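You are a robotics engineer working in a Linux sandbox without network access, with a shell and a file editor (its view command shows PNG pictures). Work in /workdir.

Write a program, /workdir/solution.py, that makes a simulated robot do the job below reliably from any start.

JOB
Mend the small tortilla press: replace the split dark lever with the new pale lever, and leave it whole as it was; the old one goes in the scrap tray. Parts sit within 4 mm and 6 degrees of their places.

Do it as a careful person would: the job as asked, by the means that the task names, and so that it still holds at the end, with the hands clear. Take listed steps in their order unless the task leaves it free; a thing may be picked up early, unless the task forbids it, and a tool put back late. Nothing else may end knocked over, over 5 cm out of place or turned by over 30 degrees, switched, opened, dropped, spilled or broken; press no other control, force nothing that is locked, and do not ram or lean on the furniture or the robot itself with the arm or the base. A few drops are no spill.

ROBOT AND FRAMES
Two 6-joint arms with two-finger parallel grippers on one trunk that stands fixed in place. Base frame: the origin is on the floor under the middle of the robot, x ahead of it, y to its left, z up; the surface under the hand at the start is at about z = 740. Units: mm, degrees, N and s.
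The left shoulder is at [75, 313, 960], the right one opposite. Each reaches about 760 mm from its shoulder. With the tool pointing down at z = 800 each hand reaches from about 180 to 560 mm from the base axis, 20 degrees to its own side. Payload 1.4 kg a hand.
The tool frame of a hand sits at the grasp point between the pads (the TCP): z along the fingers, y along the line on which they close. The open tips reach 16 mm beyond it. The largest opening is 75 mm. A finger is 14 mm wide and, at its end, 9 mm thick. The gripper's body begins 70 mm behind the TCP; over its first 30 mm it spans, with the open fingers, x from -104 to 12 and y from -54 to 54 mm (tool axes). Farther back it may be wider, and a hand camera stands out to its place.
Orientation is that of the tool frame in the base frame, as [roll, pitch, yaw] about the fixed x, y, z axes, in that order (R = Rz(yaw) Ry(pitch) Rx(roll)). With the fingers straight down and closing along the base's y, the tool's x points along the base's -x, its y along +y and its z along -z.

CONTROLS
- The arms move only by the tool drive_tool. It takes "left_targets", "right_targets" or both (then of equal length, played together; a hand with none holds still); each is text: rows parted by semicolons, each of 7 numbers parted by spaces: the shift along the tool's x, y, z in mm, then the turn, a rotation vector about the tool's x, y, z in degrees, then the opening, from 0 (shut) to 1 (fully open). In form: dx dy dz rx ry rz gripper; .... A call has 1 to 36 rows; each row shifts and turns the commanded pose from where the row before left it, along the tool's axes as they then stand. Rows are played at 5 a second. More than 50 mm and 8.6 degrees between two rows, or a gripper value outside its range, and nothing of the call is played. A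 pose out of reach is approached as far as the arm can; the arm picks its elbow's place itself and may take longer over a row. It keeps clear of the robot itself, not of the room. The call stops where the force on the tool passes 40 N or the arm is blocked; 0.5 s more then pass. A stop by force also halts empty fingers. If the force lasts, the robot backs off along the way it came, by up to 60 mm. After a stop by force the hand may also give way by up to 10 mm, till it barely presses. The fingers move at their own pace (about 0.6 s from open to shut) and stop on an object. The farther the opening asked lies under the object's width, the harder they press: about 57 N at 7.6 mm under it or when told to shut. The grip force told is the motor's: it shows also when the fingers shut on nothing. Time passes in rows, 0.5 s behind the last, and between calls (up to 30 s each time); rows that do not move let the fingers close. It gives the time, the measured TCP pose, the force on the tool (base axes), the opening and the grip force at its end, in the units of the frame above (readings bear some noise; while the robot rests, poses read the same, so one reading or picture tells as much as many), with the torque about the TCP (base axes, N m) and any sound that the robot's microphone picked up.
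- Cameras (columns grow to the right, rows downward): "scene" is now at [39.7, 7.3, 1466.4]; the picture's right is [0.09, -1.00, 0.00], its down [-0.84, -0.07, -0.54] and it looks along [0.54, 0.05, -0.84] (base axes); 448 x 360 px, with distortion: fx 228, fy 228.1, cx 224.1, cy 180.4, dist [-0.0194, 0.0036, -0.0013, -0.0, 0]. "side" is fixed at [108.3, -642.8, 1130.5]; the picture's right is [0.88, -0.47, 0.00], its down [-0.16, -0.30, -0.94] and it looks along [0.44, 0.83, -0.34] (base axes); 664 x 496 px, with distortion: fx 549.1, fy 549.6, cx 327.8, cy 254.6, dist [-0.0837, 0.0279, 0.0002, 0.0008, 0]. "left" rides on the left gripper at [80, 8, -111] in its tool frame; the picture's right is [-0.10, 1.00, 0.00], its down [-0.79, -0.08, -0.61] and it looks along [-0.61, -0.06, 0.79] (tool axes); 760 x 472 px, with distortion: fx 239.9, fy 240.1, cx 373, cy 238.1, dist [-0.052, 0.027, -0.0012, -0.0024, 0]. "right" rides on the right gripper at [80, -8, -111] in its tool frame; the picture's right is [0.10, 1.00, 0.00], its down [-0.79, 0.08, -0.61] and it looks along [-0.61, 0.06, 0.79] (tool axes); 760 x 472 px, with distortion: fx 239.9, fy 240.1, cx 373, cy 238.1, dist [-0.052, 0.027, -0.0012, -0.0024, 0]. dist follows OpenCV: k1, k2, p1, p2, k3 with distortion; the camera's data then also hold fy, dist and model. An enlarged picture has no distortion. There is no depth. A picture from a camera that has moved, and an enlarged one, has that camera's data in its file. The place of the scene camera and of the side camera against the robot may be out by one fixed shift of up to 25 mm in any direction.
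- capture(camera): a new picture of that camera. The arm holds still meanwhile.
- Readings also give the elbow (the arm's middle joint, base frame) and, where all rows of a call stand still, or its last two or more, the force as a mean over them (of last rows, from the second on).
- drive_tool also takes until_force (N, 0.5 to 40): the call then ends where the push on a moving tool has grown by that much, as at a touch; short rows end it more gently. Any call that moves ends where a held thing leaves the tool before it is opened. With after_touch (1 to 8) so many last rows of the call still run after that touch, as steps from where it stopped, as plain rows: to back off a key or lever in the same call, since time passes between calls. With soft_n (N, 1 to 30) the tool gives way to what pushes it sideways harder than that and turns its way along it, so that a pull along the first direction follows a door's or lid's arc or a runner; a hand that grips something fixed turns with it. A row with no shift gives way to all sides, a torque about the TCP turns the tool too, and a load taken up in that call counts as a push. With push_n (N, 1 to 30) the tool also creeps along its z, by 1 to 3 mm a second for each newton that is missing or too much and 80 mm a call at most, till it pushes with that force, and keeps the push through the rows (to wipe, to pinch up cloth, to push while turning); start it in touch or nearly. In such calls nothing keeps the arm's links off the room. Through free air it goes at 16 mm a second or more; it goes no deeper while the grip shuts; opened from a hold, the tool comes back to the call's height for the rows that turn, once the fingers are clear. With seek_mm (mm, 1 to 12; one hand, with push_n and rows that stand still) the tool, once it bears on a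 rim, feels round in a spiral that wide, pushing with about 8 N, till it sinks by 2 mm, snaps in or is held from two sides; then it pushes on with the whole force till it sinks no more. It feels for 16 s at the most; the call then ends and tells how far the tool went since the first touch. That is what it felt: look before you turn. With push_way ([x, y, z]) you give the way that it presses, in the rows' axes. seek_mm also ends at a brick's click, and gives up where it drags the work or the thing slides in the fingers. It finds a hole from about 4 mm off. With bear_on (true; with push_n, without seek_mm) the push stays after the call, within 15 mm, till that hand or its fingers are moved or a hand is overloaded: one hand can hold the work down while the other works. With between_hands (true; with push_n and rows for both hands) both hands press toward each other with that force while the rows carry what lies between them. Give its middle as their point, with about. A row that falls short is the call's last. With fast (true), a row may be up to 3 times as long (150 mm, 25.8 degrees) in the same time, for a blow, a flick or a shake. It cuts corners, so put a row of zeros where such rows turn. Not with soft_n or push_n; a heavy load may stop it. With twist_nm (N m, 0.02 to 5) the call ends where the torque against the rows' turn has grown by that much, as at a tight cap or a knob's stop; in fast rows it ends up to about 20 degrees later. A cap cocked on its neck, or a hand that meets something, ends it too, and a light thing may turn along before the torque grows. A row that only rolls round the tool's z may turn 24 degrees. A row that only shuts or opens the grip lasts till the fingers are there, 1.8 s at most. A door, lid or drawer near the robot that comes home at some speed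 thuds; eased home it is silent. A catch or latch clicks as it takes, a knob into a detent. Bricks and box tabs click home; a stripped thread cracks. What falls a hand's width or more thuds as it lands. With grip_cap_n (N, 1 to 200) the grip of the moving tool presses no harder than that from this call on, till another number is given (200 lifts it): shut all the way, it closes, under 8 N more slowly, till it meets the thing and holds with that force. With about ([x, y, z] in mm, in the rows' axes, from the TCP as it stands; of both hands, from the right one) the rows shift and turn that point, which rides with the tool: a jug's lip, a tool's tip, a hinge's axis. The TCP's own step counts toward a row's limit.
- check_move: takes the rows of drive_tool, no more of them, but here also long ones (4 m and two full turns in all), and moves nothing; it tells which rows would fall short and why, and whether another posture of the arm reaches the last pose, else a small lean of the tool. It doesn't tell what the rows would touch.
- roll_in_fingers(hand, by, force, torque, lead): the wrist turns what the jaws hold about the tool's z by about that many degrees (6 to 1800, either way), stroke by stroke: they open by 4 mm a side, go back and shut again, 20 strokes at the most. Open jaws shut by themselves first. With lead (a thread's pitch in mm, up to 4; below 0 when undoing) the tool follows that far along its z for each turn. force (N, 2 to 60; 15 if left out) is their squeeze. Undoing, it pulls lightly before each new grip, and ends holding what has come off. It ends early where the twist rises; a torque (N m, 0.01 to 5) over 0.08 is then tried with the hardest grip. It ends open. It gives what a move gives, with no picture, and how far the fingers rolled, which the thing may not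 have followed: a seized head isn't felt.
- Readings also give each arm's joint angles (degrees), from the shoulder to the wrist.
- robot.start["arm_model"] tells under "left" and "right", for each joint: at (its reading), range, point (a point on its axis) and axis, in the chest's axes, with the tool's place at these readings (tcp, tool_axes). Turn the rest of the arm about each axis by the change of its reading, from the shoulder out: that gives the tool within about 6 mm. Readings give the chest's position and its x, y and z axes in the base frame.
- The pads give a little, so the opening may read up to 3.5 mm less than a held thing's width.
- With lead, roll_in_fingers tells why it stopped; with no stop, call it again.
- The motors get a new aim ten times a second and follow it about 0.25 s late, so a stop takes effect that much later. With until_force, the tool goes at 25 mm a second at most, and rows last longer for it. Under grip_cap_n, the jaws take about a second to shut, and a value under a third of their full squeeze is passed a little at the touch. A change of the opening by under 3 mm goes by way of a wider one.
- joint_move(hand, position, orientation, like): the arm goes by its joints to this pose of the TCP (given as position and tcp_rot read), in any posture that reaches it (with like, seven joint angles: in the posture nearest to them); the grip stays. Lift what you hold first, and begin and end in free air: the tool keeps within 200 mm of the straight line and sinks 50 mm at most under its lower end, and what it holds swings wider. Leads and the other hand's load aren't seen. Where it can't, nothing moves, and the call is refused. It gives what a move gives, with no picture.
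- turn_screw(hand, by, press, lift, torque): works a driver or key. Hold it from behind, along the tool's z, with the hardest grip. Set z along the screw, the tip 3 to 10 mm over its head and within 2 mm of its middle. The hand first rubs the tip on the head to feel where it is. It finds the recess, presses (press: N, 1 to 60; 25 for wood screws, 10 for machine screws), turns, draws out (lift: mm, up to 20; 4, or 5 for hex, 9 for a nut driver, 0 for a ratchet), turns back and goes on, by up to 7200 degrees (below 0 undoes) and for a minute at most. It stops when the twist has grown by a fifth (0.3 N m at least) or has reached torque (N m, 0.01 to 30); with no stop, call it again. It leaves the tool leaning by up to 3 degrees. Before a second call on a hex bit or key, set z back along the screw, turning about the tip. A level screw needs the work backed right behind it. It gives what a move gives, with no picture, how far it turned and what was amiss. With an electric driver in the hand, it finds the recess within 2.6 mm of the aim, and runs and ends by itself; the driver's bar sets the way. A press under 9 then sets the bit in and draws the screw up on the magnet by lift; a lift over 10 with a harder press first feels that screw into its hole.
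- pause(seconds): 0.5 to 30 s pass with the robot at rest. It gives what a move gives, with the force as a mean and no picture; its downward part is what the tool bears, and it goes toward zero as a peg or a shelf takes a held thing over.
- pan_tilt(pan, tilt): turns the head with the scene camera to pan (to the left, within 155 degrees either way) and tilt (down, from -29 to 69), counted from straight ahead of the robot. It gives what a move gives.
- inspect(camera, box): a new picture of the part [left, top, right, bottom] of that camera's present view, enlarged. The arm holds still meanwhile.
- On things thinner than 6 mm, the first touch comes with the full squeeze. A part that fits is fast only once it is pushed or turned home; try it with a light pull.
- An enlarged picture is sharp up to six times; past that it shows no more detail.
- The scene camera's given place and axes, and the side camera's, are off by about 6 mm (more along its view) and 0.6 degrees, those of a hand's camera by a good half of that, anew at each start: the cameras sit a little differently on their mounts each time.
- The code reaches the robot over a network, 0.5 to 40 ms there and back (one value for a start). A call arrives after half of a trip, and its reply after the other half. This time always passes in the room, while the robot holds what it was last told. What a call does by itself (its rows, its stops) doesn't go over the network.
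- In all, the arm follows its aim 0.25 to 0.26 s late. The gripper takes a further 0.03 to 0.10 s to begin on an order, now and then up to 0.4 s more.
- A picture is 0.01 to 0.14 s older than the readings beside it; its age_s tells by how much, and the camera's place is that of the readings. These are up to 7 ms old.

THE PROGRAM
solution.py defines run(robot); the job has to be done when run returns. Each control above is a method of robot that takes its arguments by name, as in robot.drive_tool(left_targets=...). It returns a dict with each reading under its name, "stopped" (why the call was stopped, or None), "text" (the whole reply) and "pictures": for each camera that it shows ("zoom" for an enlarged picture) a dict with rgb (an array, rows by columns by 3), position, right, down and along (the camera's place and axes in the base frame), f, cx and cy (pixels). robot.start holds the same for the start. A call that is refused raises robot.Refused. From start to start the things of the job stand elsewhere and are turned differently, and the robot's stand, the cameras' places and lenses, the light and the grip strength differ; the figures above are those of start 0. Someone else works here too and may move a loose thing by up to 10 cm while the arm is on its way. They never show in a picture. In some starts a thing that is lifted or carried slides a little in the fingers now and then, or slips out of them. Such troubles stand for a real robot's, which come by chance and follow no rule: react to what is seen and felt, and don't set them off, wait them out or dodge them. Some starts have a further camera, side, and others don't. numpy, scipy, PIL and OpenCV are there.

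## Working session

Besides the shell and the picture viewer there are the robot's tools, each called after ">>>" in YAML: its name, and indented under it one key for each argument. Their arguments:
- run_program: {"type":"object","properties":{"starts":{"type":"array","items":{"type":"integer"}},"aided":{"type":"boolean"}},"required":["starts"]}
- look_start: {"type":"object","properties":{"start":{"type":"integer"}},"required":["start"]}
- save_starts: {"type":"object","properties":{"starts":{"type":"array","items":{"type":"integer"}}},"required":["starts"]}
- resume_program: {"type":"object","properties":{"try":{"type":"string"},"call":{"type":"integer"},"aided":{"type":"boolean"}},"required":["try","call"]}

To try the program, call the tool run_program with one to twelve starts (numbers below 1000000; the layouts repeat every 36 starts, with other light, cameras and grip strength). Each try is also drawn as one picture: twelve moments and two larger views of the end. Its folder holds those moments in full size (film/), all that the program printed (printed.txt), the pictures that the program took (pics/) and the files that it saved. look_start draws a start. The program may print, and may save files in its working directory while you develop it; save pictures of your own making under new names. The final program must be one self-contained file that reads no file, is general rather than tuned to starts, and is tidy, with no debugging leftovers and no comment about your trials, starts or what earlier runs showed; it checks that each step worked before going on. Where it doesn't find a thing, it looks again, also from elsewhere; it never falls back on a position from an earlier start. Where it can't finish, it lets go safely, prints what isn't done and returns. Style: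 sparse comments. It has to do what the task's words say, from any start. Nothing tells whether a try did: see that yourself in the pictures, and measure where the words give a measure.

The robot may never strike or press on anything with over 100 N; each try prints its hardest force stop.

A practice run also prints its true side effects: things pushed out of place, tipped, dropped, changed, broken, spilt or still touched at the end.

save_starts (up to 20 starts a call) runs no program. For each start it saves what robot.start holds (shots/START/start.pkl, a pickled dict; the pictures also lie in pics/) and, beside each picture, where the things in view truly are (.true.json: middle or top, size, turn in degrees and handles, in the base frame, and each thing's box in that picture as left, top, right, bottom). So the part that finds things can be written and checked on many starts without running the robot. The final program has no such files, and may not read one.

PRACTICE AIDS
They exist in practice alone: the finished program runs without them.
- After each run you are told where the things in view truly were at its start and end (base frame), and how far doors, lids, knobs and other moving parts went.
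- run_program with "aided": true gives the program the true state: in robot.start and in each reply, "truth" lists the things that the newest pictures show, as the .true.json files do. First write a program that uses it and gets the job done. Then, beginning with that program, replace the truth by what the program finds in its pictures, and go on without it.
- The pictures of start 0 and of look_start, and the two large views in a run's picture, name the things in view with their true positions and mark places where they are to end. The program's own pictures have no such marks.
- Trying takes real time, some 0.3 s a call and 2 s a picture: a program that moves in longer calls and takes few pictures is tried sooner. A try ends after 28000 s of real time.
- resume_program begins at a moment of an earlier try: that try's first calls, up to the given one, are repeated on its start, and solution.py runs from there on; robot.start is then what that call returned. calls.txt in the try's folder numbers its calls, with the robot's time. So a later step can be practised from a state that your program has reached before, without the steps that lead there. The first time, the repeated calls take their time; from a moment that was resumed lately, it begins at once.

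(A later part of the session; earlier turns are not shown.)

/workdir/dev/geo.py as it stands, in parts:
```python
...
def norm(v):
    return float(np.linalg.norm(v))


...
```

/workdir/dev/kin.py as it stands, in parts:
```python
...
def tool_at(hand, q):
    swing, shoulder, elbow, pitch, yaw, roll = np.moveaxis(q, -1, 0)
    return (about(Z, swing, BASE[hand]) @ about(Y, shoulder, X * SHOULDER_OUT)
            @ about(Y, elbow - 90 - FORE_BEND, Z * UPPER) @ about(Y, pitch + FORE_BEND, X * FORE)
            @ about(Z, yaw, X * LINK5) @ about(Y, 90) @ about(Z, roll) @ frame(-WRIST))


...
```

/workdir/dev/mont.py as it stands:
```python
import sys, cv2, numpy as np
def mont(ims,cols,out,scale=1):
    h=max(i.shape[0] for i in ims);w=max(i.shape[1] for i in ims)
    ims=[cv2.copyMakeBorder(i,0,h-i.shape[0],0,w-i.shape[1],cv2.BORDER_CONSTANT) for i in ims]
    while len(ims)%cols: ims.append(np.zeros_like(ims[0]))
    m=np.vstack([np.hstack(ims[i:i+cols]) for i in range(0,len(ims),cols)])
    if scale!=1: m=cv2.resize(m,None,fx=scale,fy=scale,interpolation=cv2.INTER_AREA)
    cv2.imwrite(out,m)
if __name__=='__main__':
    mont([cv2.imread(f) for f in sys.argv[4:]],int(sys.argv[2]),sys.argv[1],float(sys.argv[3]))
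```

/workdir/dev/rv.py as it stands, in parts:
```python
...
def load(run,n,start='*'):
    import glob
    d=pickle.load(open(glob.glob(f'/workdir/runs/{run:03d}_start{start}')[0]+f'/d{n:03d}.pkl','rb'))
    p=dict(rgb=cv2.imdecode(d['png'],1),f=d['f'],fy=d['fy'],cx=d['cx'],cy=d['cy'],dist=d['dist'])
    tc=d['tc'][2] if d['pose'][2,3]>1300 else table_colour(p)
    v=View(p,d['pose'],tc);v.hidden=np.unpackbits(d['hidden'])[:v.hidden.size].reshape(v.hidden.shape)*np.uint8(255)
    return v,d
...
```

```bash
cd /workdir/dev; cat geo.py kin.py shapes.py dbg.py; cat lg.py sm.py vw.py rv.py
```

```text
import cv2
import numpy as np
from scipy.spatial.transform import Rotation

X, Y, Z = np.eye(3)
ORIGIN = np.zeros(3)


# ---------------------------------------------------------------- frames

def frame(p=ORIGIN, R=np.eye(3)):
    T = np.zeros(np.broadcast_shapes(np.shape(p)[:-1], R.shape[:-2]) + (4, 4))
    T[..., :3, :3], T[..., :3, 3], T[..., 3, 3] = R, p, 1
    return T


def turn(vector):
    v = np.asarray(vector, float)
    return Rotation.from_rotvec(v.reshape(-1, 3), degrees=True).as_matrix().reshape(v.shape + (3,))


def about(axis, angle, p=ORIGIN):
    return frame(p, turn(np.multiply.outer(angle, axis)))


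def turn_of(R):
    return Rotation.from_matrix(R[:3, :3]).as_rotvec(degrees=True)


def inv(T):
    return frame(-T[:3, :3].T @ T[:3, 3], T[:3, :3].T)


def apply(T, points):
    return np.asarray(points, float) @ T[:3, :3].T + T[:3, 3]


def spread(poses, points):
    return np.asarray(points, float) @ poses[..., :3, :3].swapaxes(-1, -2) + poses[..., None, :3, 3]


def unit(v):
    return v / (np.linalg.norm(v, axis=-1, keepdims=True) + 1e-12)


def norm(v):
    return float(np.linalg.norm(v))


def heading(v):
    return float(np.degrees(np.arctan2(v[1], v[0])))


def wrap(angle):
    return (angle + 180) % 360 - 180
from geo import *


# ---------------------------------------------------------------- arm geometry

BASE = {"left": np.array([60.0, 300.0, 960.0]), "right": np.array([60.0, -300.0, 960.0])}
WRIST = np.array([-44.0, 0.0, -166.3])
UPPER, FORE, FORE_BEND, LINK5, SHOULDER_OUT = 264.0, 252.24, 13.76, 74.0, 20.0
LOW = np.array([-145.0, -88.0, 16.0, -88.0, -88.0, -118.0])
HIGH = np.array([145.0, 118.0, 175.0, 88.0, 88.0, 118.0])


def wrist_angles(swing, T):
    """Dip of the wrist link, wrist yaw and roll, in radians."""
    c, s = np.cos(swing)[..., None], np.sin(swing)[..., None]
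    ahead, aside = c * T[..., 0, :3] + s * T[..., 1, :3], c * T[..., 1, :3] - s * T[..., 0, :3]
    return (np.arctan2(-T[..., 2, 2], ahead[..., 2]), np.arcsin(np.clip(aside[..., 2], -1, 1)),
            np.arctan2(aside[..., 0], aside[..., 1]))


def joints(hand, T):
    """Swing, shoulder, elbow, wrist pitch, wrist yaw and roll for tool poses; NaN out of reach."""
    w = T[..., :3, :3] @ WRIST + T[..., :3, 3] - BASE[hand]
    swing = np.arctan2(w[..., 1], w[..., 0])
    dip, yaw, roll = wrist_angles(swing, T)
    out, up = np.hypot(w[..., 0], w[..., 1]) - SHOULDER_OUT - LINK5 * np.cos(dip), w[..., 2] + LINK5 * np.sin(dip)
    cos_bend = (out * out + up * up - UPPER ** 2 - FORE ** 2) / (2 * UPPER * FORE)
    bend = np.arccos(np.where(np.abs(cos_bend) < 1.005, np.clip(cos_bend, -1, 1), np.nan))
    shoulder = np.arctan2(out, up) - np.arctan2(FORE * np.sin(bend), UPPER + FORE * cos_bend)
    elbow = bend + np.radians(FORE_BEND)
    return wrap(np.degrees(np.stack([swing, shoulder, elbow, dip + np.pi / 2 - shoulder - elbow, yaw, roll], -1)))


def tool_at(hand, q):
    swing, shoulder, elbow, pitch, yaw, roll = np.moveaxis(q, -1, 0)
    return (about(Z, swing, BASE[hand]) @ about(Y, shoulder, X * SHOULDER_OUT)
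            @ about(Y, elbow - 90 - FORE_BEND, Z * UPPER) @ about(Y, pitch + FORE_BEND, X * FORE)
            @ about(Z, yaw, X * LINK5) @ about(Y, 90) @ about(Z, roll) @ frame(-WRIST))


def grip(at, toward, pitch=0.0):
    """Tool pose with the fingers down and their webs toward a heading, then leaned to point that way."""
    return frame(at, turn(Z * toward) @ turn(-Y * pitch) @ np.diag([-1.0, 1.0, -1.0]))
from geo import *


# ---------------------------------------------------------------- shapes
# An edge sample is a row: point, tangent, the normals of its two faces, rounding radius.

def spaced(a, b, step):
    n = max(3, int((b - a) / step))
    return a + (b - a) * (np.arange(n) + 0.5) / n


class Box:
    def __init__(self, x, y, z, rounding=3.4):
        self.lo, self.hi = np.array([x, y, z], float).T
        self.rounding = rounding

    def edges(self, step):
        lo, hi, axes, rows = self.lo + self.rounding, self.hi - self.rounding, np.eye(3), []
        for a, b, c in ((0, 1, 2), (1, 2, 0), (2, 0, 1)):
            for sb, at_b in ((-1, lo[b]), (1, hi[b])):
                for sc, at_c in ((-1, lo[c]), (1, hi[c])):
                    rows += [[*(s * axes[a] + at_b * axes[b] + at_c * axes[c]), *axes[a], *sb * axes[b],
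                              *sc * axes[c], self.rounding] for s in spaced(lo[a], hi[a], step)]
        return rows

    def hides(self, eye, points):
        d, inset = points - eye + 1e-7, 0.3 * self.rounding
        t0, t1 = (self.lo + inset - eye) / d, (self.hi - inset - eye) / d
        near, far = np.minimum(t0, t1).max(1), np.maximum(t0, t1).min(1)
        return (near < far) & (near < 1) & (far > 0)

    def distance(self, points):
        return np.linalg.norm(points - np.clip(points, self.lo, self.hi), axis=-1)


class Rod:
    def __init__(self, axis, span, radius, rounding):
        self.axis, self.span, self.radius, self.rounding = axis, span, radius, rounding

    def edges(self, step):
        t, u, w = np.roll(np.eye(3), -self.axis, axis=0)
        a, b = self.span[0] + self.rounding, self.span[1] - self.rounding
        rows = [[*s * t, *t, *n1, *n2, self.radius]
                for s in spaced(a, b, step) for n1, n2 in ((u, w), (w, -u), (-u, -w), (-w, u))]
        for angle in spaced(0, 2 * np.pi, 0.6 * step / self.radius):
            radial = np.cos(angle) * u + np.sin(angle) * w
            rows += [[*(s * t + radial * (self.radius - self.rounding)), *np.cross(t, radial), *radial, *side * t,
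                      self.rounding] for s, side in ((a, -1), (b, 1))]
        return rows

    def hides(self, eye, points):
        d, across = points - eye + 1e-7, [i for i in range(3) if i != self.axis]
        a, b = (d[:, across] ** 2).sum(1), d[:, across] @ eye[across]
        root = np.sqrt(np.maximum(b * b - a * (eye[across] @ eye[across] - (self.radius - 0.3) ** 2), 0))
        t0, t1 = ((s - eye[self.axis]) / d[:, self.axis] for s in (self.span[0] + 0.5, self.span[1] - 0.5))
        near, far = np.maximum((-b - root) / a, np.minimum(t0, t1)), np.minimum((root - b) / a, np.maximum(t0, t1))
        return (near < far) & (near < 1) & (far > 0)

    def distance(self, points):
        along, off = points[..., self.axis], np.linalg.norm(np.delete(points, self.axis, -1), axis=-1)
        return np.hypot(along - np.clip(along, *self.span), np.maximum(off - self.radius, 0))


class Body:
    def __init__(self, shapes, step, visible=None, inset=3):
        self.shapes, self.visible = shapes, visible or shapes
        parts = [np.array(s.edges(step)) for s in self.visible]
        self.edges = np.vstack(parts)
        self.owner = np.concatenate([np.full(len(p), i) for i, p in enumerate(parts)])
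        lo, hi = self.edges[:, :3].min(0) - 3, self.edges[:, :3].max(0) + 3
        self.middle, self.corners = (lo + hi) / 2, np.stack(np.meshgrid(*zip(lo, hi)), -1).reshape(-1, 3)
        lengthwise = np.abs(self.edges[:, 3]) > 0.9
        some = np.vstack([rows[np.linspace(0, len(rows) - 1, 30).astype(int)]
                          for rows in (self.edges, self.edges[~lengthwise])])
        self.inside = some[:, :3] - (some[:, 6:9] + some[:, 9:12]) * inset
        self.around = np.array([[[x, y, self.middle[2]] for x in np.linspace(lo[0], hi[0], 8)] for y in (lo[1] - 20, hi[1] + 20)]
                               + [[[x, y, self.middle[2]] for y in np.linspace(lo[1] + 4, hi[1] - 4, 8)] for x in (lo[0] - 10, hi[0] + 10)])

    def hides(self, eye, points):
        return np.any([s.hides(eye, points) for s in self.shapes], axis=0)

    def distance(self, points):
        return np.min([s.distance(points) for s in self.shapes], axis=0)

    def gap(self, poses, balls):
        return (self.distance(spread(poses, balls[:, :3])) - balls[:, 3]).min(-1)

    def outline(self, eye):
        """Points, tangents and outward normals of the contours seen from eye."""
        p, t, n1, n2, r = np.split(self.edges, [3, 6, 9, 12], axis=1)
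        keep = ((p - eye) * n1).sum(1) * ((p - eye) * n2).sum(1) < 0
        p, t, out, r, owner = p[keep], t[keep], (n1 + n2)[keep], r[keep], self.owner[keep]
        n = unit(np.cross(t, p - eye))
        n *= np.sign((n * out).sum(1, keepdims=True))
        p = p + r * n
        seen = ~np.any([s.hides(eye, p + 0.5 * n) & (owner != i) for i, s in enumerate(self.visible)], axis=0)
        return p[seen], t[seen], n[seen]


# Press, lever and pin share one frame when assembled: the origin is the pivot,
# x runs to the lever's handle, y is the way the pin goes in, z is up.
PIVOT_HEIGHT = 98.0
PRESS = Body([Box((-22, 262), (-82, -50), (-98, -84)), Box((-22, 262), (50, 82), (-98, -84)),
              Box((27, 197), (-85, 85), (-84, -58.5)), Box((27, 197), (-85, 85), (-56.5, -32)),
              Box((94, 130), (-74, 74), (-33, -14)), Box((98.5, 125.5), (-114.5, -80), (-50.6, -35.8)),
              Box((-20, 20), (-65, 65), (-84, -58)),
              Box((-17, 17), (-33, -15), (-60, 17.7)), Box((-17, 17), (15, 33), (-60, 17.7))], 4)
LEVER = Body([Box((-16, 205), (-14, 14), (-14, 14), 3.1), Rod(0, (196, 287), 11.8, 5.5)], 4)
LEVER_SPINE = np.outer(np.linspace(-4, 275, 15), X)
LEVER_BALLS = np.c_[LEVER_SPINE, np.full(len(LEVER_SPINE), 15)]
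BALANCE = 121.0
PIN = Body([Rod(1, (-57.5, -33.5), 12, 3.2), Rod(1, (-36, 40), 4.5, 2.5)], 2)
TRAY = Body([Box((-180, 180), (-52.5, 52.5), (0, 4), 1.2)]
            + [Box((-180, 180), (side - 1.5, side + 1.5), (0, 35), 1.2) for side in (-51, 51)]
            + [Box((side - 1.5, side + 1.5), (-52.5, 52.5), (0, 35), 1.2) for side in (-178.5, 178.5)], 6,
            [Box((-180, 180), (-52.5, 52.5), (31, 35), 1.5)], (7, 7, 0))  # its outer walls mirror the table
TABLE = 740.0
BODIES = {"press": PRESS, "old": LEVER, "new": LEVER, "pin": PIN, "tray": TRAY,
          "leaflet": Body([Box((0, 150), (-210, 210), (-30, 297))], 100),
          "table": Body([Box((0, 1000), (-800, 800), (0, TABLE))], 300),
          "robot": Body([Box((-200, 166), (-600, 600), (0, 854)), Box((-200, 104), (200, 400), (0, 980)),
                         Box((-200, 104), (-400, -200), (0, 980))], 300)}
ROBOT_EDGE = np.array([162.0, 0.0, 856.0])
from job import *
import pickle, sys
np.set_printoptions(precision=1, suppress=True, linewidth=200)
COL={'table':(0,200,230),'new':(200,255,255),'old':(40,40,40),'press':(30,70,140),'tray':(150,150,150),'pin':(0,0,255),'leaflet':(255,200,200)}
def six(T): return np.r_[T[:3,3],turn_of(T)]
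def flat(x,y,z,a): return about(Z,a,(x,y,z))
def s6(T): return ' '.join('%.1f'%v for v in six(T))
class D: moves=[]; n=0; view=None; im=None; log=[]; depth=0; time=0; calls=0; job=None; truth={}
def log(*a):
    D.log.append('%5.0f %3d '%(D.time,D.calls)+'  '*D.depth+' '.join(str(x) for x in a))
def flush():
    if D.view is not None: cv2.imwrite('d%03d.jpg'%D.n,D.im,[1,88])
    pickle.dump(D.moves,open('moves.pkl','wb'))
    open('log.txt','w').write('\n'.join(D.log)+'\n')
_locate=locate
def locate(view,name,T,offsets,doubt,others,count=2,centre=None):
    R,q=_locate(view,name,T,offsets,doubt,others,count,centre)
    if view is not D.view:
        flush();D.view=view;D.n+=1;D.im=view.rgb[:,:,::-1].copy()
        D.im[view.hidden>0]=D.im[view.hidden>0]*0.8+np.array([40,0,0])
        cv2.putText(D.im,str(D.n),(4,22),0,0.8,(0,0,255),2)
        pickle.dump(dict(png=cv2.imencode('.png',view.rgb)[1],f=view.focus[0],fy=view.focus[1],cx=view.centre[0],cy=view.centre[1],dist=view.dist,pose=view.pose,hidden=np.packbits(view.hidden>0),name=name,T=T,truth=dict(D.truth),others=dict(others),at=dict(D.job.room.at),tc=[a.table_colour for a in D.job.arms]+[D.job.room.table_colour]),open('d%03d.pkl'%D.n,'wb'))
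    m=colour_match(view,name,R[None])[0]
    if count>1 or q+m>1.3 and view.pose[2,3]<1300:
        p=view.contour(name,R,others)[0]
        for u in view.project(p): cv2.circle(D.im,tuple(np.round(u*8).astype(int)),7,{'press':(0,255,0),'pin':(255,255,0),'tray':(0,255,255)}.get(name,(255,0,255)),-1,cv2.LINE_AA,3)
        log('#%d'%D.n,name,'q%.2f c%.2f'%(q,m),'d',s6(inv(T)@R))
    return R,q
def traced(cls,name,post=None):
    f=getattr(cls,name)
    def g(self,*a,**k):
        if not post: log(name,*[x.hand if isinstance(x,Arm) else x for x in a if isinstance(x,(Arm,str,list))])
        D.depth+=1
        try: r=f(self,*a,**k)
        except Exception as e:
            if not getattr(e,'told',0): log('!!',name,repr(e));print('t%d'%D.time,name,e);e.told=1
            raise
        finally: D.depth-=1
        if post: post(self,r,*a)
        return r
    setattr(cls,name,g)
for n in 'pull_closer survey calibrate check_pivot drag grasp_knob slide_pin let_go draw_pin drive_pin grasp lay scrap seat align move_lever release recover'.split():
    if hasattr(Job,n): traced(Job,n)
def true_fork():
    t=D.truth
    if 'small tortilla press' not in t: return ''
    P=flat(*t['small tortilla press']['centre'][:2],838,t['small tortilla press']['yaw'])@frame((-120,0,0));o='TRUE'
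    if 'red-knobbed pivot pin' in t: o+=' pin %s'%(apply(inv(P),t['red-knobbed pivot pin']['centre'])+[0,8.5,0])[1:]
    if 'new pale lever' in t and t['new pale lever']['centre'][2]>800: o+=' new %.1f'%(apply(inv(P),t['new pale lever']['centre'])[0]-135.5)
    return o
def _fork(j,r,arm,*a):
    m=j.room;log('fork out %.1f'%j.pin_out(),*[n+' %.1f'%m.on_press(n)[0,3] for n in ('old','new') if m.in_slot(n)],true_fork())
traced(Job,'see_pin',_fork)
traced(Job,'see_load',lambda j,r,arm,v:log('hold',inv(arm.hold)[:3,3],'pitch %.1f'%np.degrees(np.arccos(-arm.hold[2,2])),'w',arm.width,'on press',s6(inv(j.room.at['press'])@arm.pose@arm.hold)))
traced(Job,'bring',lambda j,r,*a:log('bring'))
traced(Arm,'settle',lambda a,r,T,*x:log('settle %.1f'%a.miss(T),(inv(T)@a.pose)[:3,3],'F',D.reply[a.hand+'_ft_force']))
traced(Arm,'fingers',lambda a,r,o:log('fingers',o,a.width,D.reply[a.hand+'_gripper_force']))
traced(Arm,'learn_mount',lambda a,r:log('mount',a.mount[:3,3]))
traced(Arm,'learn_pose',lambda a,r,T:log('bias',a.bias[3:],a.shift) if a not in D.job.calibrated else 0)
def _hunt(m,r,view,name,*a):
    log('hunt',name,apply(r,BODIES[name].middle),'%.1f'%heading(r[:,0]),[(t['centre'],t['yaw']) for k,t in D.truth.items() if k=={'press':'small tortilla press','old':'split dark lever','new':'new pale lever','tray':'scrap tray'}[name]])
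    for u in view.project(view.contour(name,r,{})[0]): cv2.circle(D.im,tuple(np.round(u*8).astype(int)),6,(255,0,0),-1,cv2.LINE_AA,3)
traced(Room,'hunt',_hunt)
_plan=plan_move
def plan_move(room,arms,name):
    r=_plan(room,arms,name);g=r[1]
    log('plan',r[0].hand,'x',g[0,3],'tw',180*(g[0,0]>0),'p',round(np.degrees(np.arccos(-g[2,2]))),'from',room.at[name][:3,3],round(heading(room.at[name][:,0])),'to',r[2][:3,3],round(heading(r[2][:,0])),r[3])
    return r
_send=Arm.send
def send(self,aims,hold=0,**o):
    q0=self.q.copy();a0=joints(self.hand,self.aim)
    try: _send(self,aims,hold,**o)
    finally: D.moves.append(dict(hand=self.hand,q0=q0,a0=a0,aims=np.array(aims),hold=hold,q1=self.q.copy(),goal=getattr(self,'goal',None),load=self.load,t=D.time,w=self.width,drag=self.drag.copy()));self.goal=None
Arm.send=send
_follow=Arm.follow
def follow(self,path,*a,**o): self.goal=np.array(path[-1]);_follow(self,path,*a,**o)
Arm.follow=follow
class Spy:
    def __init__(s,robot): s.r=robot
    def __getattr__(s,k):
        v=getattr(s.r,k)
        if not callable(v) or k=='Refused': return v
        def g(**a):
            r=v(**a);D.calls+=1;D.time=r.get('time',D.time)
            if 'left_position' in r: D.reply=r
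            for t in r.get('truth',()): D.truth[t['name']]=t
            if r.get('stopped'): log('STOPPED',r['stopped'],r['text'][:300].replace('\n',' / '))
            for key in r:
                if 'sound' in key or 'heard' in key or 'micro' in key: log('SOUND',key,r[key])
            return r
        return g
_init=Job.__init__
def _i(self,robot): D.job=self;_init(self,robot)
Job.__init__=_i
_run=run
def run(robot):
    try: _run(Spy(robot))
    except Exception as e:
        import traceback;t=traceback.extract_tb(e.__traceback__);print('FAILED',repr(e),[f.name+':%d'%f.lineno for f in t if f.name not in('g','run')][-4:])
    finally: flush()
import sys,glob,re
d=glob.glob(f'/workdir/runs/{int(sys.argv[1]):03d}_start{sys.argv[2]}')[0]
for l in open(d+'/log.txt'):
    w=l.split()
    if w and w[0].isdigit() and float(sys.argv[3])<=int(w[0])<=float(sys.argv[4]) and (len(sys.argv)<6 or re.search(sys.argv[5],l)):
        print(re.sub(r' +',' ',l.rstrip().split('TRUE')[0]).replace('-0.0','0').replace(' 0.0',' 0')[:150])
import sys,glob,re
for d in sorted(glob.glob(f'/workdir/runs/{int(sys.argv[1]):03d}_*')):
    if len(sys.argv)>3 and d.split('start')[1] not in sys.argv[3:]: continue
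    print('==',d.split('/')[-1])
    for l in open(d+'/log.txt'):
        if re.search(sys.argv[2],l): print(re.sub(r' +',' ',l.rstrip()).replace('-0.0 ','0 ').replace(' 0.0 ',' 0 ')[:190])
import sys,glob,cv2
from mont import mont
ims=[]
for a in sys.argv[3:]:
    r,s,n=a.split(':')
    for k in n.split(','): ims.append(cv2.imread(glob.glob(f'/workdir/runs/{int(r):03d}_start{s}')[0]+f'/d{int(k):03d}.jpg'))
mont(ims,int(sys.argv[1]),'/tmp/m.png',float(sys.argv[2]))
from job import *
import pickle
from mont import mont
from t5 import poses
np.set_printoptions(precision=1, suppress=True, linewidth=200)
def load(run,n,start='*'):
    import glob
    d=pickle.load(open(glob.glob(f'/workdir/runs/{run:03d}_start{start}')[0]+f'/d{n:03d}.pkl','rb'))
    p=dict(rgb=cv2.imdecode(d['png'],1),f=d['f'],fy=d['fy'],cx=d['cx'],cy=d['cy'],dist=d['dist'])
    tc=d['tc'][2] if d['pose'][2,3]>1300 else table_colour(p)
    v=View(p,d['pose'],tc);v.hidden=np.unpackbits(d['hidden'])[:v.hidden.size].reshape(v.hidden.shape)*np.uint8(255)
    return v,d
def draw(v,items,k=1,box=None):
    im=cv2.resize(v.rgb[:,:,::-1],None,fx=k,fy=k,interpolation=cv2.INTER_CUBIC)
    for name,T,c,*o in items:
        for u in v.project(v.contour(name,T,o[0] if o else {})[0]): cv2.circle(im,tuple(np.round(((u+.5)*k-.5)*8).astype(int)),8,c,-1,cv2.LINE_AA,3)
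    return im if box is None else im[box[1]*k:box[3]*k,box[0]*k:box[2]*k]
def s6(T): return np.r_[T[:3,3],turn_of(T)]
```

```bash
cd /workdir/dev; python3 lg.py 027 33 0 300 | cut -c1-190 | head -170
```

```text
 1 1 recover
 3 3 survey
 12 7 hunt press [395.5 70.2 797.9] -62.2 [([405.0, 92.0, 798.0], -62.0)]
 12 7 hunt tray [ 415.8 -263.1 773. ] 0 [([412.0, -250.0, 757.0], -90.0)]
 12 7 hunt new [ 475. -138.1 754. ] -1.8 [([464.0, -123.0, 754.0], -2.0)]
 12 7 calibrate right
 26 10 mount [ 82.1 -12.3 -113.1]
 26 11 #2 press q0.74 c0.68 d 9.2 -1.9 -13.2 -5.1 -2.3 0.4
 26 11 #2 press q0.77 c0.71 d -0.1 0.3 -0.5 -0.2 -0.1 0
 26 11 bias [-5.8 0.3 0.5] [-24.5 -17.2 0.1]
 26 11 calibrate left
 43 15 mount [ 79.7 7.3 -105.9]
 43 16 #3 press q0.68 c0.58 d -17.9 4.7 -3.3 -2.7 1.1 -1.1
 43 16 #3 press q0.69 c0.58 d 0 0 0.1 0 0 0
 43 16 #3 press q0.68 c0.58 d -17.9 2.2 -2.1 1.2 1.2 -1.1
 43 16 #3 press q0.70 c0.58 d 0 -0.1 0.1 0 0 0
 43 16 #3 press q0.50 c0.59 d -20.7 2.5 0.5 -0.9 2.1 -1.1
 43 16 #3 press q0.70 c0.58 d 5.5 2.1 6.0 -1.9 3.0 0.1
 43 16 #3 press q0.49 c0.61 d -15.3 3.1 -1.9 -1.3 1.1 -1.2
 43 16 #3 press q0.55 c0.60 d -2.2 1.5 -6.2 -0.8 -2.0 -0.3
 43 16 #3 press q0.67 c0.58 d -17.9 6.9 -4.7 -6.5 1.1 -1.2
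 43 16 #3 press q0.69 c0.58 d 0 0.2 0.1 -0.2 0 0
 43 16 bias [-2.4 2. -0.7] [ -9.7 -17.5 2.1]
 43 16 check_pivot
 53 19 #4 press q0.66 c0.68 d -1.0 -2.0 0 -0.1 0 -0.3
 53 19 #4 old q0.76 c0.41 d -0.1 0.3 -0.1 0 -0.1 0
 53 19 #4 pin q0.70 c0.42 d -0.2 -1.1 0 0 0 0.8
 53 19 fork out 1.1 old -0.1 
 53 19 draw_pin
 53 19 slide_pin [14, 34, 56.4]
 53 19 grasp_knob
 60 22 #5 press q0.76 c0.71 d 1.3 2.0 0 -0.1 0.3 0.4
 66 27 settle 1.0 [ 0.3 0. -0.7] F [0.8, -1.1, -0.9]
 66 28 #6 press q0.76 c0.69 d 0.2 -1.0 0.2 0 0.1 0
 70 29 fingers 0 22.8 18.8
 73 31 settle 0.8 [-0.5 0.4 -0.1] F [0.9, -1.5, -0.3]
 73 32 #7 press q0.78 c0.68 d -0.2 0.2 0.1 -0.1 -0.1 0
 79 36 settle 0.5 [-0.3 0.1 0.3] F [-1.4, 0.8, 0.2]
 79 37 #8 press q0.78 c0.60 d 0.6 -0.6 0.4 -0.2 0 0
 88 44 settle 0.8 [-0.4 -0.4 0.3] F [1.1, -0.7, 1.3]
 88 45 #9 press q0.78 c0.50 d 1.2 -0.4 0.3 -0.2 -0.1 -0.1
 88 45 let_go left
 90 46 fingers 32.8 33.1 0
 92 47 fingers 54.0 54.1 0.1
 94 48 check_pivot
 100 51 #10 press q0.71 c0.73 d -1.0 -1.1 -0.6 -0.1 -0.4 -0.4
 100 51 #10 old q0.90 c0.40 d 0 0.9 0.4 0 0.1 -0.3
 100 51 #10 pin q0.75 c0.43 d 0 0.5 0 0 0 0.3
 100 51 fork out 55.4 old -0.1 
 100 51 move_lever old
 100 51 plan right x 120.0 tw 180 p 40 from [351.6 183.3 838.2] -63 to [ 550.1 -263. 758. ] -180 goal
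 100 51 grasp right old
 117 55 #11 press q0.76 c0.64 d -4.6 2.8 -2.8 0.5 0.2 -0.6
 117 55 #11 old q0.48 c0.24 d 0.1 1.2 0.4 0 0.2 -0.4
 117 55 !! grasp Trouble("the dark lever isn't between the cheeks")
 117 55 recover
 119 57 survey
 126 59 hunt press [395.4 70.3 797.9] -62.2 [([405.0, 92.0, 798.0], -62.0)]
 126 59 hunt tray [ 415.8 -263.1 773. ] 0 [([412.0, -250.0, 757.0], -90.0)]
 126 59 hunt old [414.9 65.2 838. ] -61.9 [([412.0, 78.0, 838.0], -62.0)]
 126 59 hunt new [ 474.9 -138.1 754. ] -1.8 [([464.0, -123.0, 754.0], -2.0)]
 126 59 check_pivot
 144 62 #13 press q0.71 c0.77 d -0.6 -1.3 0 0 0 -0.4
 144 62 #13 old q0.89 c0.50 d 0.5 1.4 0.4 0 0.2 -0.5
 144 62 #13 pin q0.74 c0.43 d 0.1 -0.1 0 0 0 0.4
 144 62 fork out 55.5 old -0.2 
 144 62 move_lever old
 144 62 plan right x 120.0 tw 180 p 40 from [351.7 183.9 838.4] -63 to [ 550.1 -263.1 758. ] -180 goal
 144 62 grasp right old
 161 66 #14 press q0.76 c0.65 d -1.7 1.6 0.7 -0.1 -0.5 0.2
 161 66 #14 old q0.92 c0.26 d 0.1 0.6 0 0 -0.1 -0.1
 167 69 #15 press q0.71 c0.50 d -4.1 4.9 2.0 -0.1 -0.2 0.6
 167 69 #15 old q0.87 c0.51 d 2.0 0.6 0.5 0 0.1 -0.1
 184 83 settle 7.2 [ 3.7 5.6 -2.2] F [-6.4, -4.4, -2.2]
 184 83 !! grasp Trouble("the hand doesn't get to the dark lever")
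 184 83 recover
 185 85 let_go right
 186 86 fingers 54.0 54.0 0.1
 189 87 survey
 195 89 hunt press [395.4 70.3 797.9] -62.1 [([405.0, 92.0, 798.0], -62.0)]
 195 89 hunt tray [ 415.9 -263.1 773. ] 0 [([412.0, -250.0, 757.0], -90.0)]
 195 89 hunt new [ 475.1 -138.1 754. ] -1.8 [([464.0, -123.0, 754.0], -2.0)]
 195 89 check_pivot
 208 92 #17 press q0.70 c0.73 d -0.5 -1.3 -0.2 0 -0.1 -0.4
 208 92 #17 old q0.29 c0.43 d -0.9 -1.0 -0.2 0 -0.1 0.3
 208 92 !! check_pivot Trouble("the dark lever isn't between the cheeks")
 208 92 recover
 211 94 survey
 218 96 hunt press [395.4 70.3 797.9] -62.2 [([405.0, 92.0, 798.0], -62.0)]
 218 96 hunt tray [ 415.6 -263.2 773. ] -0.1 [([412.0, -250.0, 757.0], -90.0)]
 218 96 hunt old [407.8 61.4 838. ] -65.2 [([405.0, 74.0, 838.0], -66.0)]
 218 96 hunt new [ 475.1 -138.1 754. ] -1.8 [([464.0, -123.0, 754.0], -2.0)]
 218 96 check_pivot
 237 99 #19 press q0.72 c0.76 d -0.6 -1.3 0.1 0.1 0.1 -0.4
 237 99 #19 old q0.80 c0.46 d 0.6 1.1 0.2 0 0.1 -0.3
 237 99 #19 pin q0.75 c0.42 d 0.1 -0.2 0 0 0 0.4
 237 99 fork out 55.7 old 0.2 
 237 99 move_lever old
 237 99 plan right x 120.0 tw 180 p 35 from [351.2 183.1 838.2] -66 to [ 549.9 -263.3 758. ] 180 goal
 237 99 grasp right old
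 252 103 #20 press q0.84 c0.69 d 1.3 1.9 -2.9 -0.1 0 0.2
 252 103 #20 old q0.70 c0.42 d 0.4 -0.6 -0.2 0 -0.1 0.1
 257 106 #21 press q0.72 c0.60 d -1.8 4.4 4.8 -0.1 0.3 0
 257 106 #21 old q0.81 c0.54 d -1.5 -0.2 0.2 0 0 -0.1
 264 111 settle 1.1 [ 0.3 -0.6 0.5] F [-3.7, -2.6, -0.3]
 265 112 fingers 0 27.4 53.6
 268 114 #22 old q0.63 c0.51 d -0.7 0.1 -1.3 0.1 -0.2 0.1
 268 114 hold [120. -0.3 8.4] pitch 35.4 w 27.4 on press 4.3 -21.2 -5.5 -7.8 -2.2 -3.0
 268 114 scrap right
 276 115 SOUND heard thud, thud
 278 117 #23 old q0.89 c0.54 d -1.2 -1.2 1.8 0 0.8 0.6
 278 117 hold [120. -0.5 8.3] pitch 34.6 w 27.4 on press 395.1 -83.3 -2.4 3.6 2.0 -87.3
 278 117 #23 tray q0.31 c0.01 d -7.9 14.5 6.7 0 0 0.8
 278 117 !! hunt Trouble("the scrap tray isn't to be seen")
 278 117 recover
 283 120 lay right
 289 122 #24 old q0.62 c0.44 d -9.7 0.2 -26.2 0 -11.2 -0.2
 289 122 hold [133.9 -0.3 8.5] pitch 45.9 w 27.4 on press 25.9 -161.4 -79.5 -6.2 -14.0 -19.7
 293 123 STOPPED stopped in row 12 (right hand): the force on the tool passed its limit at 45 N (the readings are from after the stop); the commanded 
 293 123 !! lay Trouble('the right arm fell short: stopped in row 12 (right hand): the force on the tool passed its limit at 45 N (the readings are fr
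```

```bash
cd /workdir/dev; cat > /tmp/a.py <<'E'
import pickle,glob,numpy as np,sys
sys.path.insert(0,'/workdir/dev')
from kin import *
np.set_printoptions(precision=1, suppress=True, linewidth=200)
m=pickle.load(open(glob.glob('/workdir/runs/027_start33')[0]+'/moves.pkl','rb'))
for x in m:
    if 160<x['t']<190 or 250<x['t']<280:
        if len(x['aims']): print('%.0f'%x['t'],x['hand'],len(x['aims']),'q0',x['q0'],'aim',x['aims'][-1],'q1',x['q1'],tool_at(x['hand'],x['aims'][-1])[:3,3],tool_at(x['hand'],x['q1'])[:3,3])
E
python3 /tmp/a.py; python3 vw.py 2 0.8 027:33:15,21,22,23
```

```text
160 right 27 q0 [-37.1  -9.8 114.4  60.7  -2.    4.8] aim [ 41.8  37.9  83.4  43.5  53.6 -67. ] q1 [ 41.8  35.4  86.5  44.   52.4 -66.1] [329.6  88.6 889.7] [321.2  77.1 891.3]
161 right 1 q0 [ 41.8  35.4  86.5  44.   52.4 -66.1] aim [ 41.9  35.5  86.4  43.9  52.5 -66.2] q1 [ 41.8  35.4  86.6  43.8  52.4 -66.3] [320.1  78.3 891.4] [321.2  77.  891. ]
166 right 17 q0 [ 41.8  33.8  86.6  43.8  52.4 -66.3] aim [ 38.7  67.6  28.8  80.8  37.5 -75.8] q1 [ 39.3  65.   30.9  79.1  38.5 -74.8] [419.3  74.6 860.8] [416.3  82.1 875.5]
167 right 1 q0 [ 39.3  65.   30.9  79.1  38.5 -74.8] aim [ 39.1  65.   30.9  79.1  38.4 -74.9] q1 [ 39.3  66.3  29.1  80.5  38.5 -74.8] [417.7  80.8 875.1] [415.2  81.3 871.8]
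169 right 4 q0 [ 39.3  66.3  29.1  80.5  38.5 -74.8] aim [ 39.8  71.8  30.2  76.7  37.4 -76.3] q1 [ 39.3  69.8  28.7  78.5  38.4 -75.2] [415.2  82.7 818.1] [417.8  83.4 843.3]
170 right 2 q0 [ 39.3  69.8  28.7  78.5  38.4 -75.2] aim [ 39.5  69.8  26.8  76.3  39.7 -76.7] q1 [ 39.3  72.2  24.   77.9  38.7 -75.7] [427.2  97.8 853.7] [428.2  93.  843. ]
172 right 2 q0 [ 39.3  72.2  24.   77.9  38.7 -75.7] aim [ 39.5  72.3  22.2  82.2  38.8 -75.7] q1 [ 39.3  74.8  20.9  82.6  38.7 -75.7] [418.6  87.2 850.5] [417.6  84.4 833.7]
173 right 2 q0 [ 39.3  74.8  20.9  82.6  38.7 -75.7] aim [ 39.5  74.9  17.3  85.1  38.7 -76.8] q1 [ 39.3  74.2  18.5  82.7  38.7 -76.1] [419.   87.1 849. ] [424.8  90.2 849.4]
174 right 2 q0 [ 39.3  74.2  18.5  82.7  38.7 -76.1] aim [ 39.4  74.2  20.1  85.6  38.8 -76.1] q1 [ 39.3  77.5  13.8  88.6  38.7 -76.1] [411.   80.5 843.1] [412.6  80.2 840.8]
175 right 2 q0 [ 39.3  77.5  13.8  88.6  38.7 -76.1] aim [ 39.4  77.6  11.6  85.4  38.7 -76.2] q1 [ 39.3  73.5  15.9  84.5  39.4 -76.1] [427.7  92.9 849.9] [425.1  93.  867.9]
176 right 2 q0 [ 39.3  73.5  15.9  84.5  39.4 -76.1] aim [ 39.2  73.5  21.4  82.5  38.  -76.1] q1 [ 39.3  77.3  14.6  88.   39.5 -76.1] [421.5  83.2 842.6] [412.   82.2 840.5]
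177 right 2 q0 [ 39.3  77.3  14.6  88.   39.5 -76.1] aim [ 39.1  77.4  12.1  85.3  37.3 -76.1] q1 [ 39.2  76.7  16.8  84.2  38.6 -76.1] [431.1  88.  847.9] [421.7  85.5 835.1]
179 right 2 q0 [ 39.2  76.7  16.8  84.2  38.6 -76.1] aim [ 39.6  76.6  13.4  87.3  38.5 -76.2] q1 [ 39.2  75.   17.8  82.   38.6 -76.3] [417.3  87.1 849.9] [428.9  91.3 845.4]
180 right 2 q0 [ 39.2  75.   17.8  82.   38.6 -76.3] aim [ 39.1  75.   17.9  86.2  40.2 -76.4] q1 [ 39.2  70.5  25.1  80.   39.3 -76.3] [413.2  83.5 847.4] [422.   88.1 853.9]
181 right 2 q0 [ 39.2  70.5  25.1  80.   39.3 -76.3] aim [ 39.   70.4  27.8  78.6  39.4 -75.6] q1 [ 39.1  68.7  27.3  77.6  39.5 -76.4] [419.7  84.8 842.9] [426.2  91.3 860.6]
182 right 2 q0 [ 39.1  68.7  27.3  77.6  39.5 -76.4] aim [ 39.7  68.6  31.   76.5  37.5 -74.9] q1 [ 39.1  66.9  30.9  76.9  39.2 -75.8] [418.4  85.1 842.4] [421.4  86.7 860.1]
183 right 2 q0 [ 39.1  66.9  30.9  76.9  39.2 -75.8] aim [ 40.1  70.5  31.   76.   36.7 -74.6] q1 [ 39.2  66.8  33.6  76.   38.3 -75.2] [415.5  84.4 825.6] [417.1  81.2 847.7]
184 right 1 q0 [ 39.2  66.8  33.6  76.   38.3 -75.2] aim [ 39.4  66.8  33.6  76.   38.2 -75.1] q1 [ 39.2  67.   33.9  76.   38.2 -75.2] [416.1  82.1 847.8] [416.2  80.  844.5]
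185 left 1 q0 [ 44.8  -6.8 111.8  57.3  -2.7   2.3] aim [ 44.9  -6.9 111.9  57.3  -2.8   2.2] q1 [ 44.8  -7.  112.3  57.3  -2.8   2.3] [256.8 487.3 974.5] [255.9 485.9 973.1]
185 right 1 q0 [ 39.2  67.   33.9  76.   38.2 -75.2] aim [ 39.3  67.1  33.9  76.   38.1 -75.1] q1 [ 39.2  67.5  32.6  76.5  38.2 -75.1] [415.4  80.3 843.6] [417.9  81.3 846.4]
189 right 7 q0 [ 39.2  67.5  32.6  76.3  38.2 -75.1] aim [ 38.3  55.5  41.7  78.1  38.2 -76.3] q1 [ 38.7  58.7  40.4  77.6  38.2 -75.6] [406.7  61.9 906.7] [406.3  66.5 886.4]
251 right 24 q0 [-36.7  -9.4 112.4  63.4  -3.5   4.9] aim [ 33.6  45.2  60.4  78.3  19.9 -81.7] q1 [ 33.5  43.4  62.2  76.9  18.9 -80.6] [414.5 -45.1 893.5] [415.8 -48.8 898.7]
252 right 1 q0 [ 33.5  43.4  62.2  76.9  18.9 -80.6] aim [ 33.7  43.5  62.2  77.   19.  -80.7] q1 [ 33.5  43.4  62.4  76.7  18.9 -80.6] [414.9 -47.3 898.5] [415.9 -48.7 898.2]
256 right 9 q0 [ 33.5  43.4  62.4  83.7  18.9 -80.6] aim [ 41.   62.9  36.7  75.2  33.6 -70.3] q1 [ 40.8  61.   36.8  76.3  32.5 -71. ] [409.2  80.3 862.5] [411.8  75.4 876.8]
257 right 1 q0 [ 40.8  61.   36.8  76.3  32.5 -71. ] aim [ 41.   61.1  36.8  76.3  32.6 -70.9] q1 [ 40.8  60.9  37.2  76.   32.5 -71. ] [410.6  76.9 876.7] [412.   75.5 876.3]
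259 right 5 q0 [ 40.8  60.9  37.2  76.   32.5 -71. ] aim [ 41.2  64.5  42.   70.1  33.9 -70. ] q1 [ 40.8  62.7  41.   71.2  32.8 -70.7] [404.6  79.2 826. ] [412.3  77.4 845.3]
260 right 2 q0 [ 40.8  62.7  41.   71.2  32.8 -70.7] aim [ 41.   62.7  41.   69.9  34.3 -70.6] q1 [ 40.8  63.3  39.6  71.8  33.3 -70.7] [412.3  85.1 846.2] [412.9  79.7 845.6]
262 right 2 q0 [ 40.8  63.3  39.6  71.8  33.3 -70.7] aim [ 41.   63.4  39.6  72.8  33.4 -71.7] q1 [ 40.8  63.6  39.1  72.2  33.3 -70.9] [409.4  78.4 845.3] [412.8  79.5 845.9]
263 right 2 q0 [ 40.8  63.6  39.1  72.2  33.3 -70.9] aim [ 40.9  63.6  39.1  73.   33.2 -71. ] q1 [ 40.8  63.9  38.4  72.8  33.3 -71. ] [409.9  77.9 845.5] [412.7  79.4 846. ]
264 right 1 q0 [ 40.8  63.9  38.4  72.8  33.3 -71. ] aim [ 40.8  64.   38.4  72.8  33.3 -71.1] q1 [ 40.8  63.6  39.2  72.3  33.3 -71. ] [412.7  79.5 845.7] [412.4  79.2 845.4]
268 right 9 q0 [ 40.8  63.6  39.2  72.3  33.3 -71. ] aim [ 40.8  69.4  21.4  85.7  33.3 -71. ] q1 [ 40.8  73.4  19.3  90.1  33.1 -71. ] [411.1  78.1 873.3] [397.7  65.8 848.8]
278 right 37 q0 [ 40.8  -6.6  19.3  90.1  33.1 -71. ] aim [  4.8   5.6 144.2   3.9  12.3 -20.2] q1 [  5.2   3.1 142.3   4.6  13.5 -20.8] [ 347.3 -255.   808. ] [ 363.7 -248.6  828.4]
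```

View /tmp/m.png

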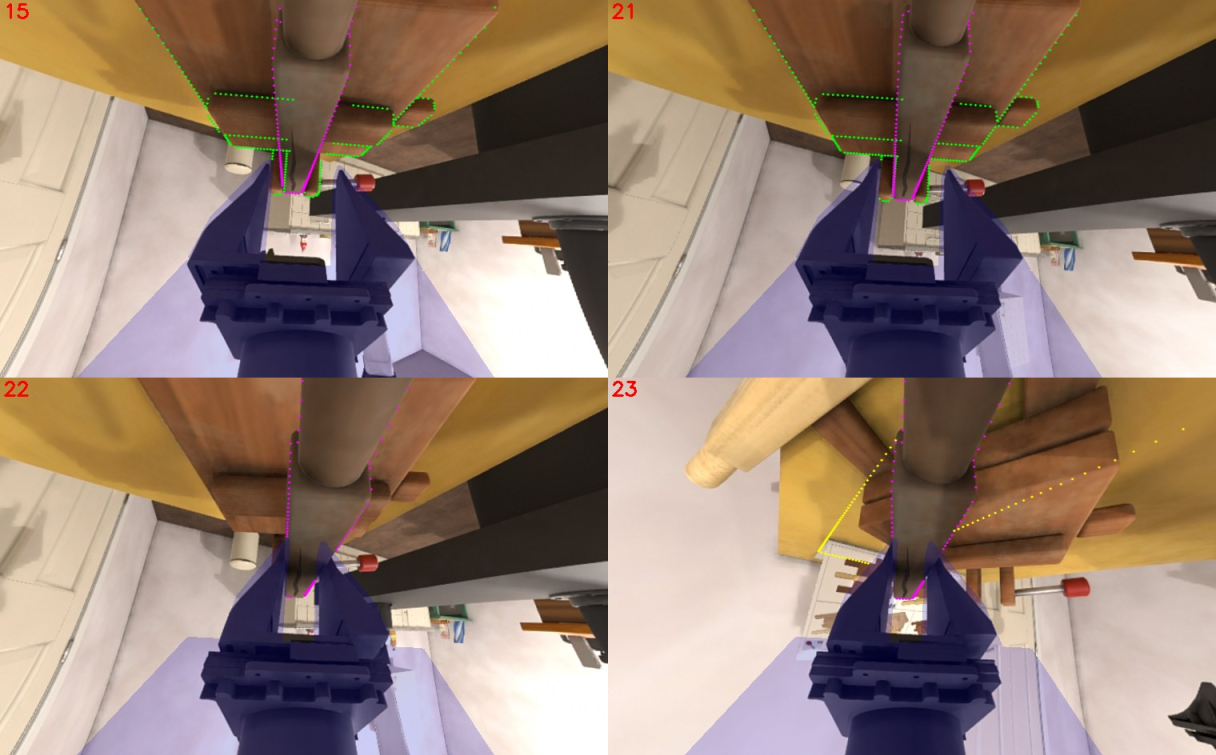

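```bash
cd /workdir/dev; cat > /tmp/a.py <<'E'
import pickle,glob,numpy as np,sys
sys.path.insert(0,'/workdir/dev')
from kin import *
np.set_printoptions(precision=1, suppress=True, linewidth=200)
rows=[]
for d in sorted(glob.glob('/workdir/runs/02[3-7]_*')):
    m=pickle.load(open(d+'/moves.pkl','rb'))
    mn=999;pm=0
    for x in m:
        if x['goal'] is not None:
            g=x['goal'];e=tool_at(x['hand'],x['q1'])[:3,3]-tool_at(x['hand'],g)[:3,3]
            rows.append((g[2],g[3],np.linalg.norm(e),e[2],x['load'] is not None))
            if x['load']: mn=min(mn,g[2]);pm=max(pm,g[3])
    if mn<50: print(d[-12:],'%.0f %.0f'%(mn,pm),end=' | ')
r=np.array(rows,float);print()
for ld in (0,1):
  for a,b in ((0,25),(25,30),(30,35),(35,40),(40,45),(45,55),(55,70),(70,100),(100,180)):
    s=r[(r[:,0]>=a)&(r[:,0]<b)&(r[:,4]==ld)]
    if len(s): print(ld,a,b,len(s),'err med %.1f p90 %.1f max %.1f dz %.1f'%(np.median(s[:,2]),np.percentile(s[:,2],90),s[:,2].max(),np.median(s[:,3])))
E
python3 /tmp/a.py; python3 sm.py 027 ' plan ' | cut -c1-150
```

```text
s/023_start0 41 66 | s/023_start1 47 55 | s/023_start3 36 64 | s/023_start4 43 65 | /024_start11 41 50 | /024_start22 41 65 | /024_start24 46 76 | /024_start26 46 72 | s/024_start5 47 56 | s/024_start7 45 55 | s/024_start8 14 71 | /025_start11 42 50 | /025_start13 39 68 | /025_start14 38 62 | s/025_start2 42 63 | s/025_start7 43 63 | s/025_start9 42 63 | /026_start15 35 73 | /026_start16 43 64 | /026_start19 45 71 | /026_start21 41 51 | /026_start23 45 62 | s/026_start6 46 60 | s/026_start7 49 48 | /027_start16 40 63 | /027_start25 37 54 | /027_start28 28 76 | /027_start29 47 53 | /027_start32 42 65 | /027_start33 23 85 | /027_start34 40 60 | 
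0 25 30 1 err med 3.7 p90 3.7 max 3.7 dz -1.6
0 30 35 9 err med 4.3 p90 20.5 max 41.4 dz -0.7
0 35 40 7 err med 5.7 p90 10.4 max 16.7 dz -0.7
0 40 45 30 err med 3.9 p90 8.7 max 25.0 dz -0.6
0 45 55 117 err med 3.6 p90 6.2 max 15.3 dz -0.4
0 55 70 124 err med 3.0 p90 6.5 max 20.0 dz 0.2
0 70 100 490 err med 2.6 p90 4.9 max 10.4 dz 0.2
0 100 180 1361 err med 1.9 p90 4.6 max 16.0 dz 0.1
1 0 25 2 err med 33.9 p90 40.1 max 41.6 dz -30.0
1 25 30 1 err med 5.2 p90 5.2 max 5.2 dz -3.9
1 30 35 1 err med 18.5 p90 18.5 max 18.5 dz -17.8
1 35 40 6 err med 8.5 p90 13.5 max 16.4 dz -7.4
1 40 45 16 err med 4.2 p90 8.2 max 8.5 dz -2.1
1 45 55 34 err med 4.8 p90 11.2 max 14.4 dz -2.9
1 55 70 59 err med 3.5 p90 8.3 max 10.2 dz -0.6
1 70 100 236 err med 3.1 p90 7.6 max 13.0 dz -1.0
1 100 180 246 err med 3.8 p90 8.5 max 283.8 dz -1.4
== 027_start16
 104 50 plan right x 160.0 tw 180 p 30 from [400.1 290.7 837.8] -92 to [ 582.8 -150.9 758. ] -179 goal
 152 73 plan right x 120.0 tw 180 p 24 from [641.5 -19.8 754. ] -178 to [511. -40. 754.] 180 relay
 189 93 plan left x 62.0 tw 180 p 17 from [511. -40. 754.] 180 to [403.6 288. 838. ] -93 goal
== 027_start20
 100 53 plan right x 160.0 tw 180 p 30 from [467.2 287.8 837.7] -147 to [ 492.3 -182.5 758. ] -180 goal
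 162 81 plan left x 120.0 tw 0 p 17 from [260.6 -24.1 754. ] -8 to [270.2 -60.5 754. ] 30 relay
 210 103 plan left x 62.0 tw 180 p 17 from [270.2 -60.5 754. ] 30 to [467.7 286.4 838. ] -147 goal
== 027_start25
 92 45 plan left x 62.0 tw 0 p 40 from [448.3 296.1 837.9] -60 to [ 368.7 -153.9 758. ] 1 goal
 163 79 plan left x 62.0 tw 0 p 40 from [268.6 274.4 754. ] 30 to [ 368.7 -154.2 758. ] 1 goal
 241 112 plan left x 62.0 tw 0 p 40 from [267.5 275.6 754. ] 30 to [ 368.7 -154.2 758. ] 1 goal
 288 134 plan left x 62.0 tw 0 p 24 from [322.1 -31.3 754. ] -7 to [448.4 298.9 838. ] -60 goal
== 027_start27
 128 65 plan left x 120.0 tw 0 p 24 from [486.8 297.8 837.8] -83 to [288.6 253.7 754. ] -70 relay
 165 86 plan right x 120.0 tw 180 p 24 from [288.6 253.7 754. ] -70 to [ 605.9 -204.4 758. ] -179 goal
 212 107 plan left x 62.0 tw 0 p 24 from [311.1 -77.4 754. ] 0 to [488.1 296.7 838. ] -83 goal
== 027_start28
 96 45 plan right x 160.0 tw 180 p 35 from [439.4 181.5 837.8] -73 to [ 647.8 -290.6 758. ] -179 goal
 152 73 plan right x 120.0 tw 0 p 17 from [ 413. -167.9 754. ] -1 to [ 315.8 -139. 754. ] -10 relay
 187 93 plan left x 62.0 tw 0 p 24 from [ 315.8 -139. 754. ] -10 to [440.6 182.3 838. ] -72 goal
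 246 119 plan left x 62.0 tw 0 p 30 from [ 313.7 -154.6 754. ] -1 to [440. 181.8 838. ] -73 goal
== 027_start29
 98 47 plan left x 62.0 tw 0 p 35 from [398. 302.4 837.6] -57 to [ 321.4 -162.4 758. ] 0 goal
 137 69 plan left x 62.0 tw 0 p 24 from [292.8 -41.8 754. ] 9 to [399.2 302.4 838. ] -57 goal
== 027_start31
 101 46 plan left x 120.0 tw 0 p 24 from [466.5 253.5 837.9] -74 to [273.6 253.7 754. ] -70 relay
 136 66 plan right x 120.0 tw 180 p 24 from [273.6 253.7 754. ] -70 to [ 589.2 -239.4 758. ] -180 goal
 184 88 plan left x 62.0 tw 0 p 24 from [299.6 -81.7 754. ] 5 to [469.5 253.1 838. ] -74 goal
 199 93 plan right x 120.0 tw 180 p 17 from [ 451. -151.7 760.4] 174 to [321. 139.2 754. ] -100 relay
 252 114 plan left x 62.0 tw 0 p 17 from [321. 139.2 754. ] -100 to [469.5 253.1 838. ] -74 goal
 371 175 plan right x 120.0 tw 0 p 17 from [316.5 -45.9 754. ] 90 to [282.2 92.7 754. ] -50 relay
 425 197 plan left x 62.0 tw 0 p 24 from [282.2 92.7 754. ] -50 to [468.9 253.6 838. ] -75 goal
== 027_start32
 119 60 plan right x 160.0 tw 180 p 30 from [501.2 210.7 837.8] -98 to [ 595.1 -268.9 758. ] 179 goal
 166 83 plan left x 62.0 tw 0 p 24 from [ 307. -153.4 754. ] 5 to [500.6 213. 838. ] -99 goal
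== 027_start33
 100 51 plan right x 120.0 tw 180 p 40 from [351.6 183.3 838.2] -63 to [ 550.1 -263. 758. ] -180 goal
 144 62 plan right x 120.0 tw 180 p 40 from [351.7 183.9 838.4] -63 to [ 550.1 -263.1 758. ] -180 goal
 237 99 plan right x 120.0 tw 180 p 35 from [351.2 183.1 838.2] -66 to [ 549.9 -263.3 758. ] 180 goal
== 027_start34
 98 44 plan right x 120.0 tw 180 p 24 from [417.1 170.5 837.9] -86 to [ 545. -279.6 758. ] -179 goal
 153 72 plan right x 120.0 tw 0 p 17 from [ 253.6 -182.7 754. ] 1 to [ 269. -160. 754.] 0 relay
 186 93 plan left x 62.0 tw 0 p 30 from [ 269. -160. 754.] 0 to [420.5 169.9 838. ] -87 goal
== 027_start35
 101 44 plan right x 120.0 tw 180 p 24 from [346.2 181.4 838. ] -83 to [ 500.7 -255.9 758. ] 180 goal
 156 70 plan left x 62.0 tw 0 p 0 from [ 221.6 -124.3 754. ] -5 to [344.2 182.4 838. ] -83 goal
```

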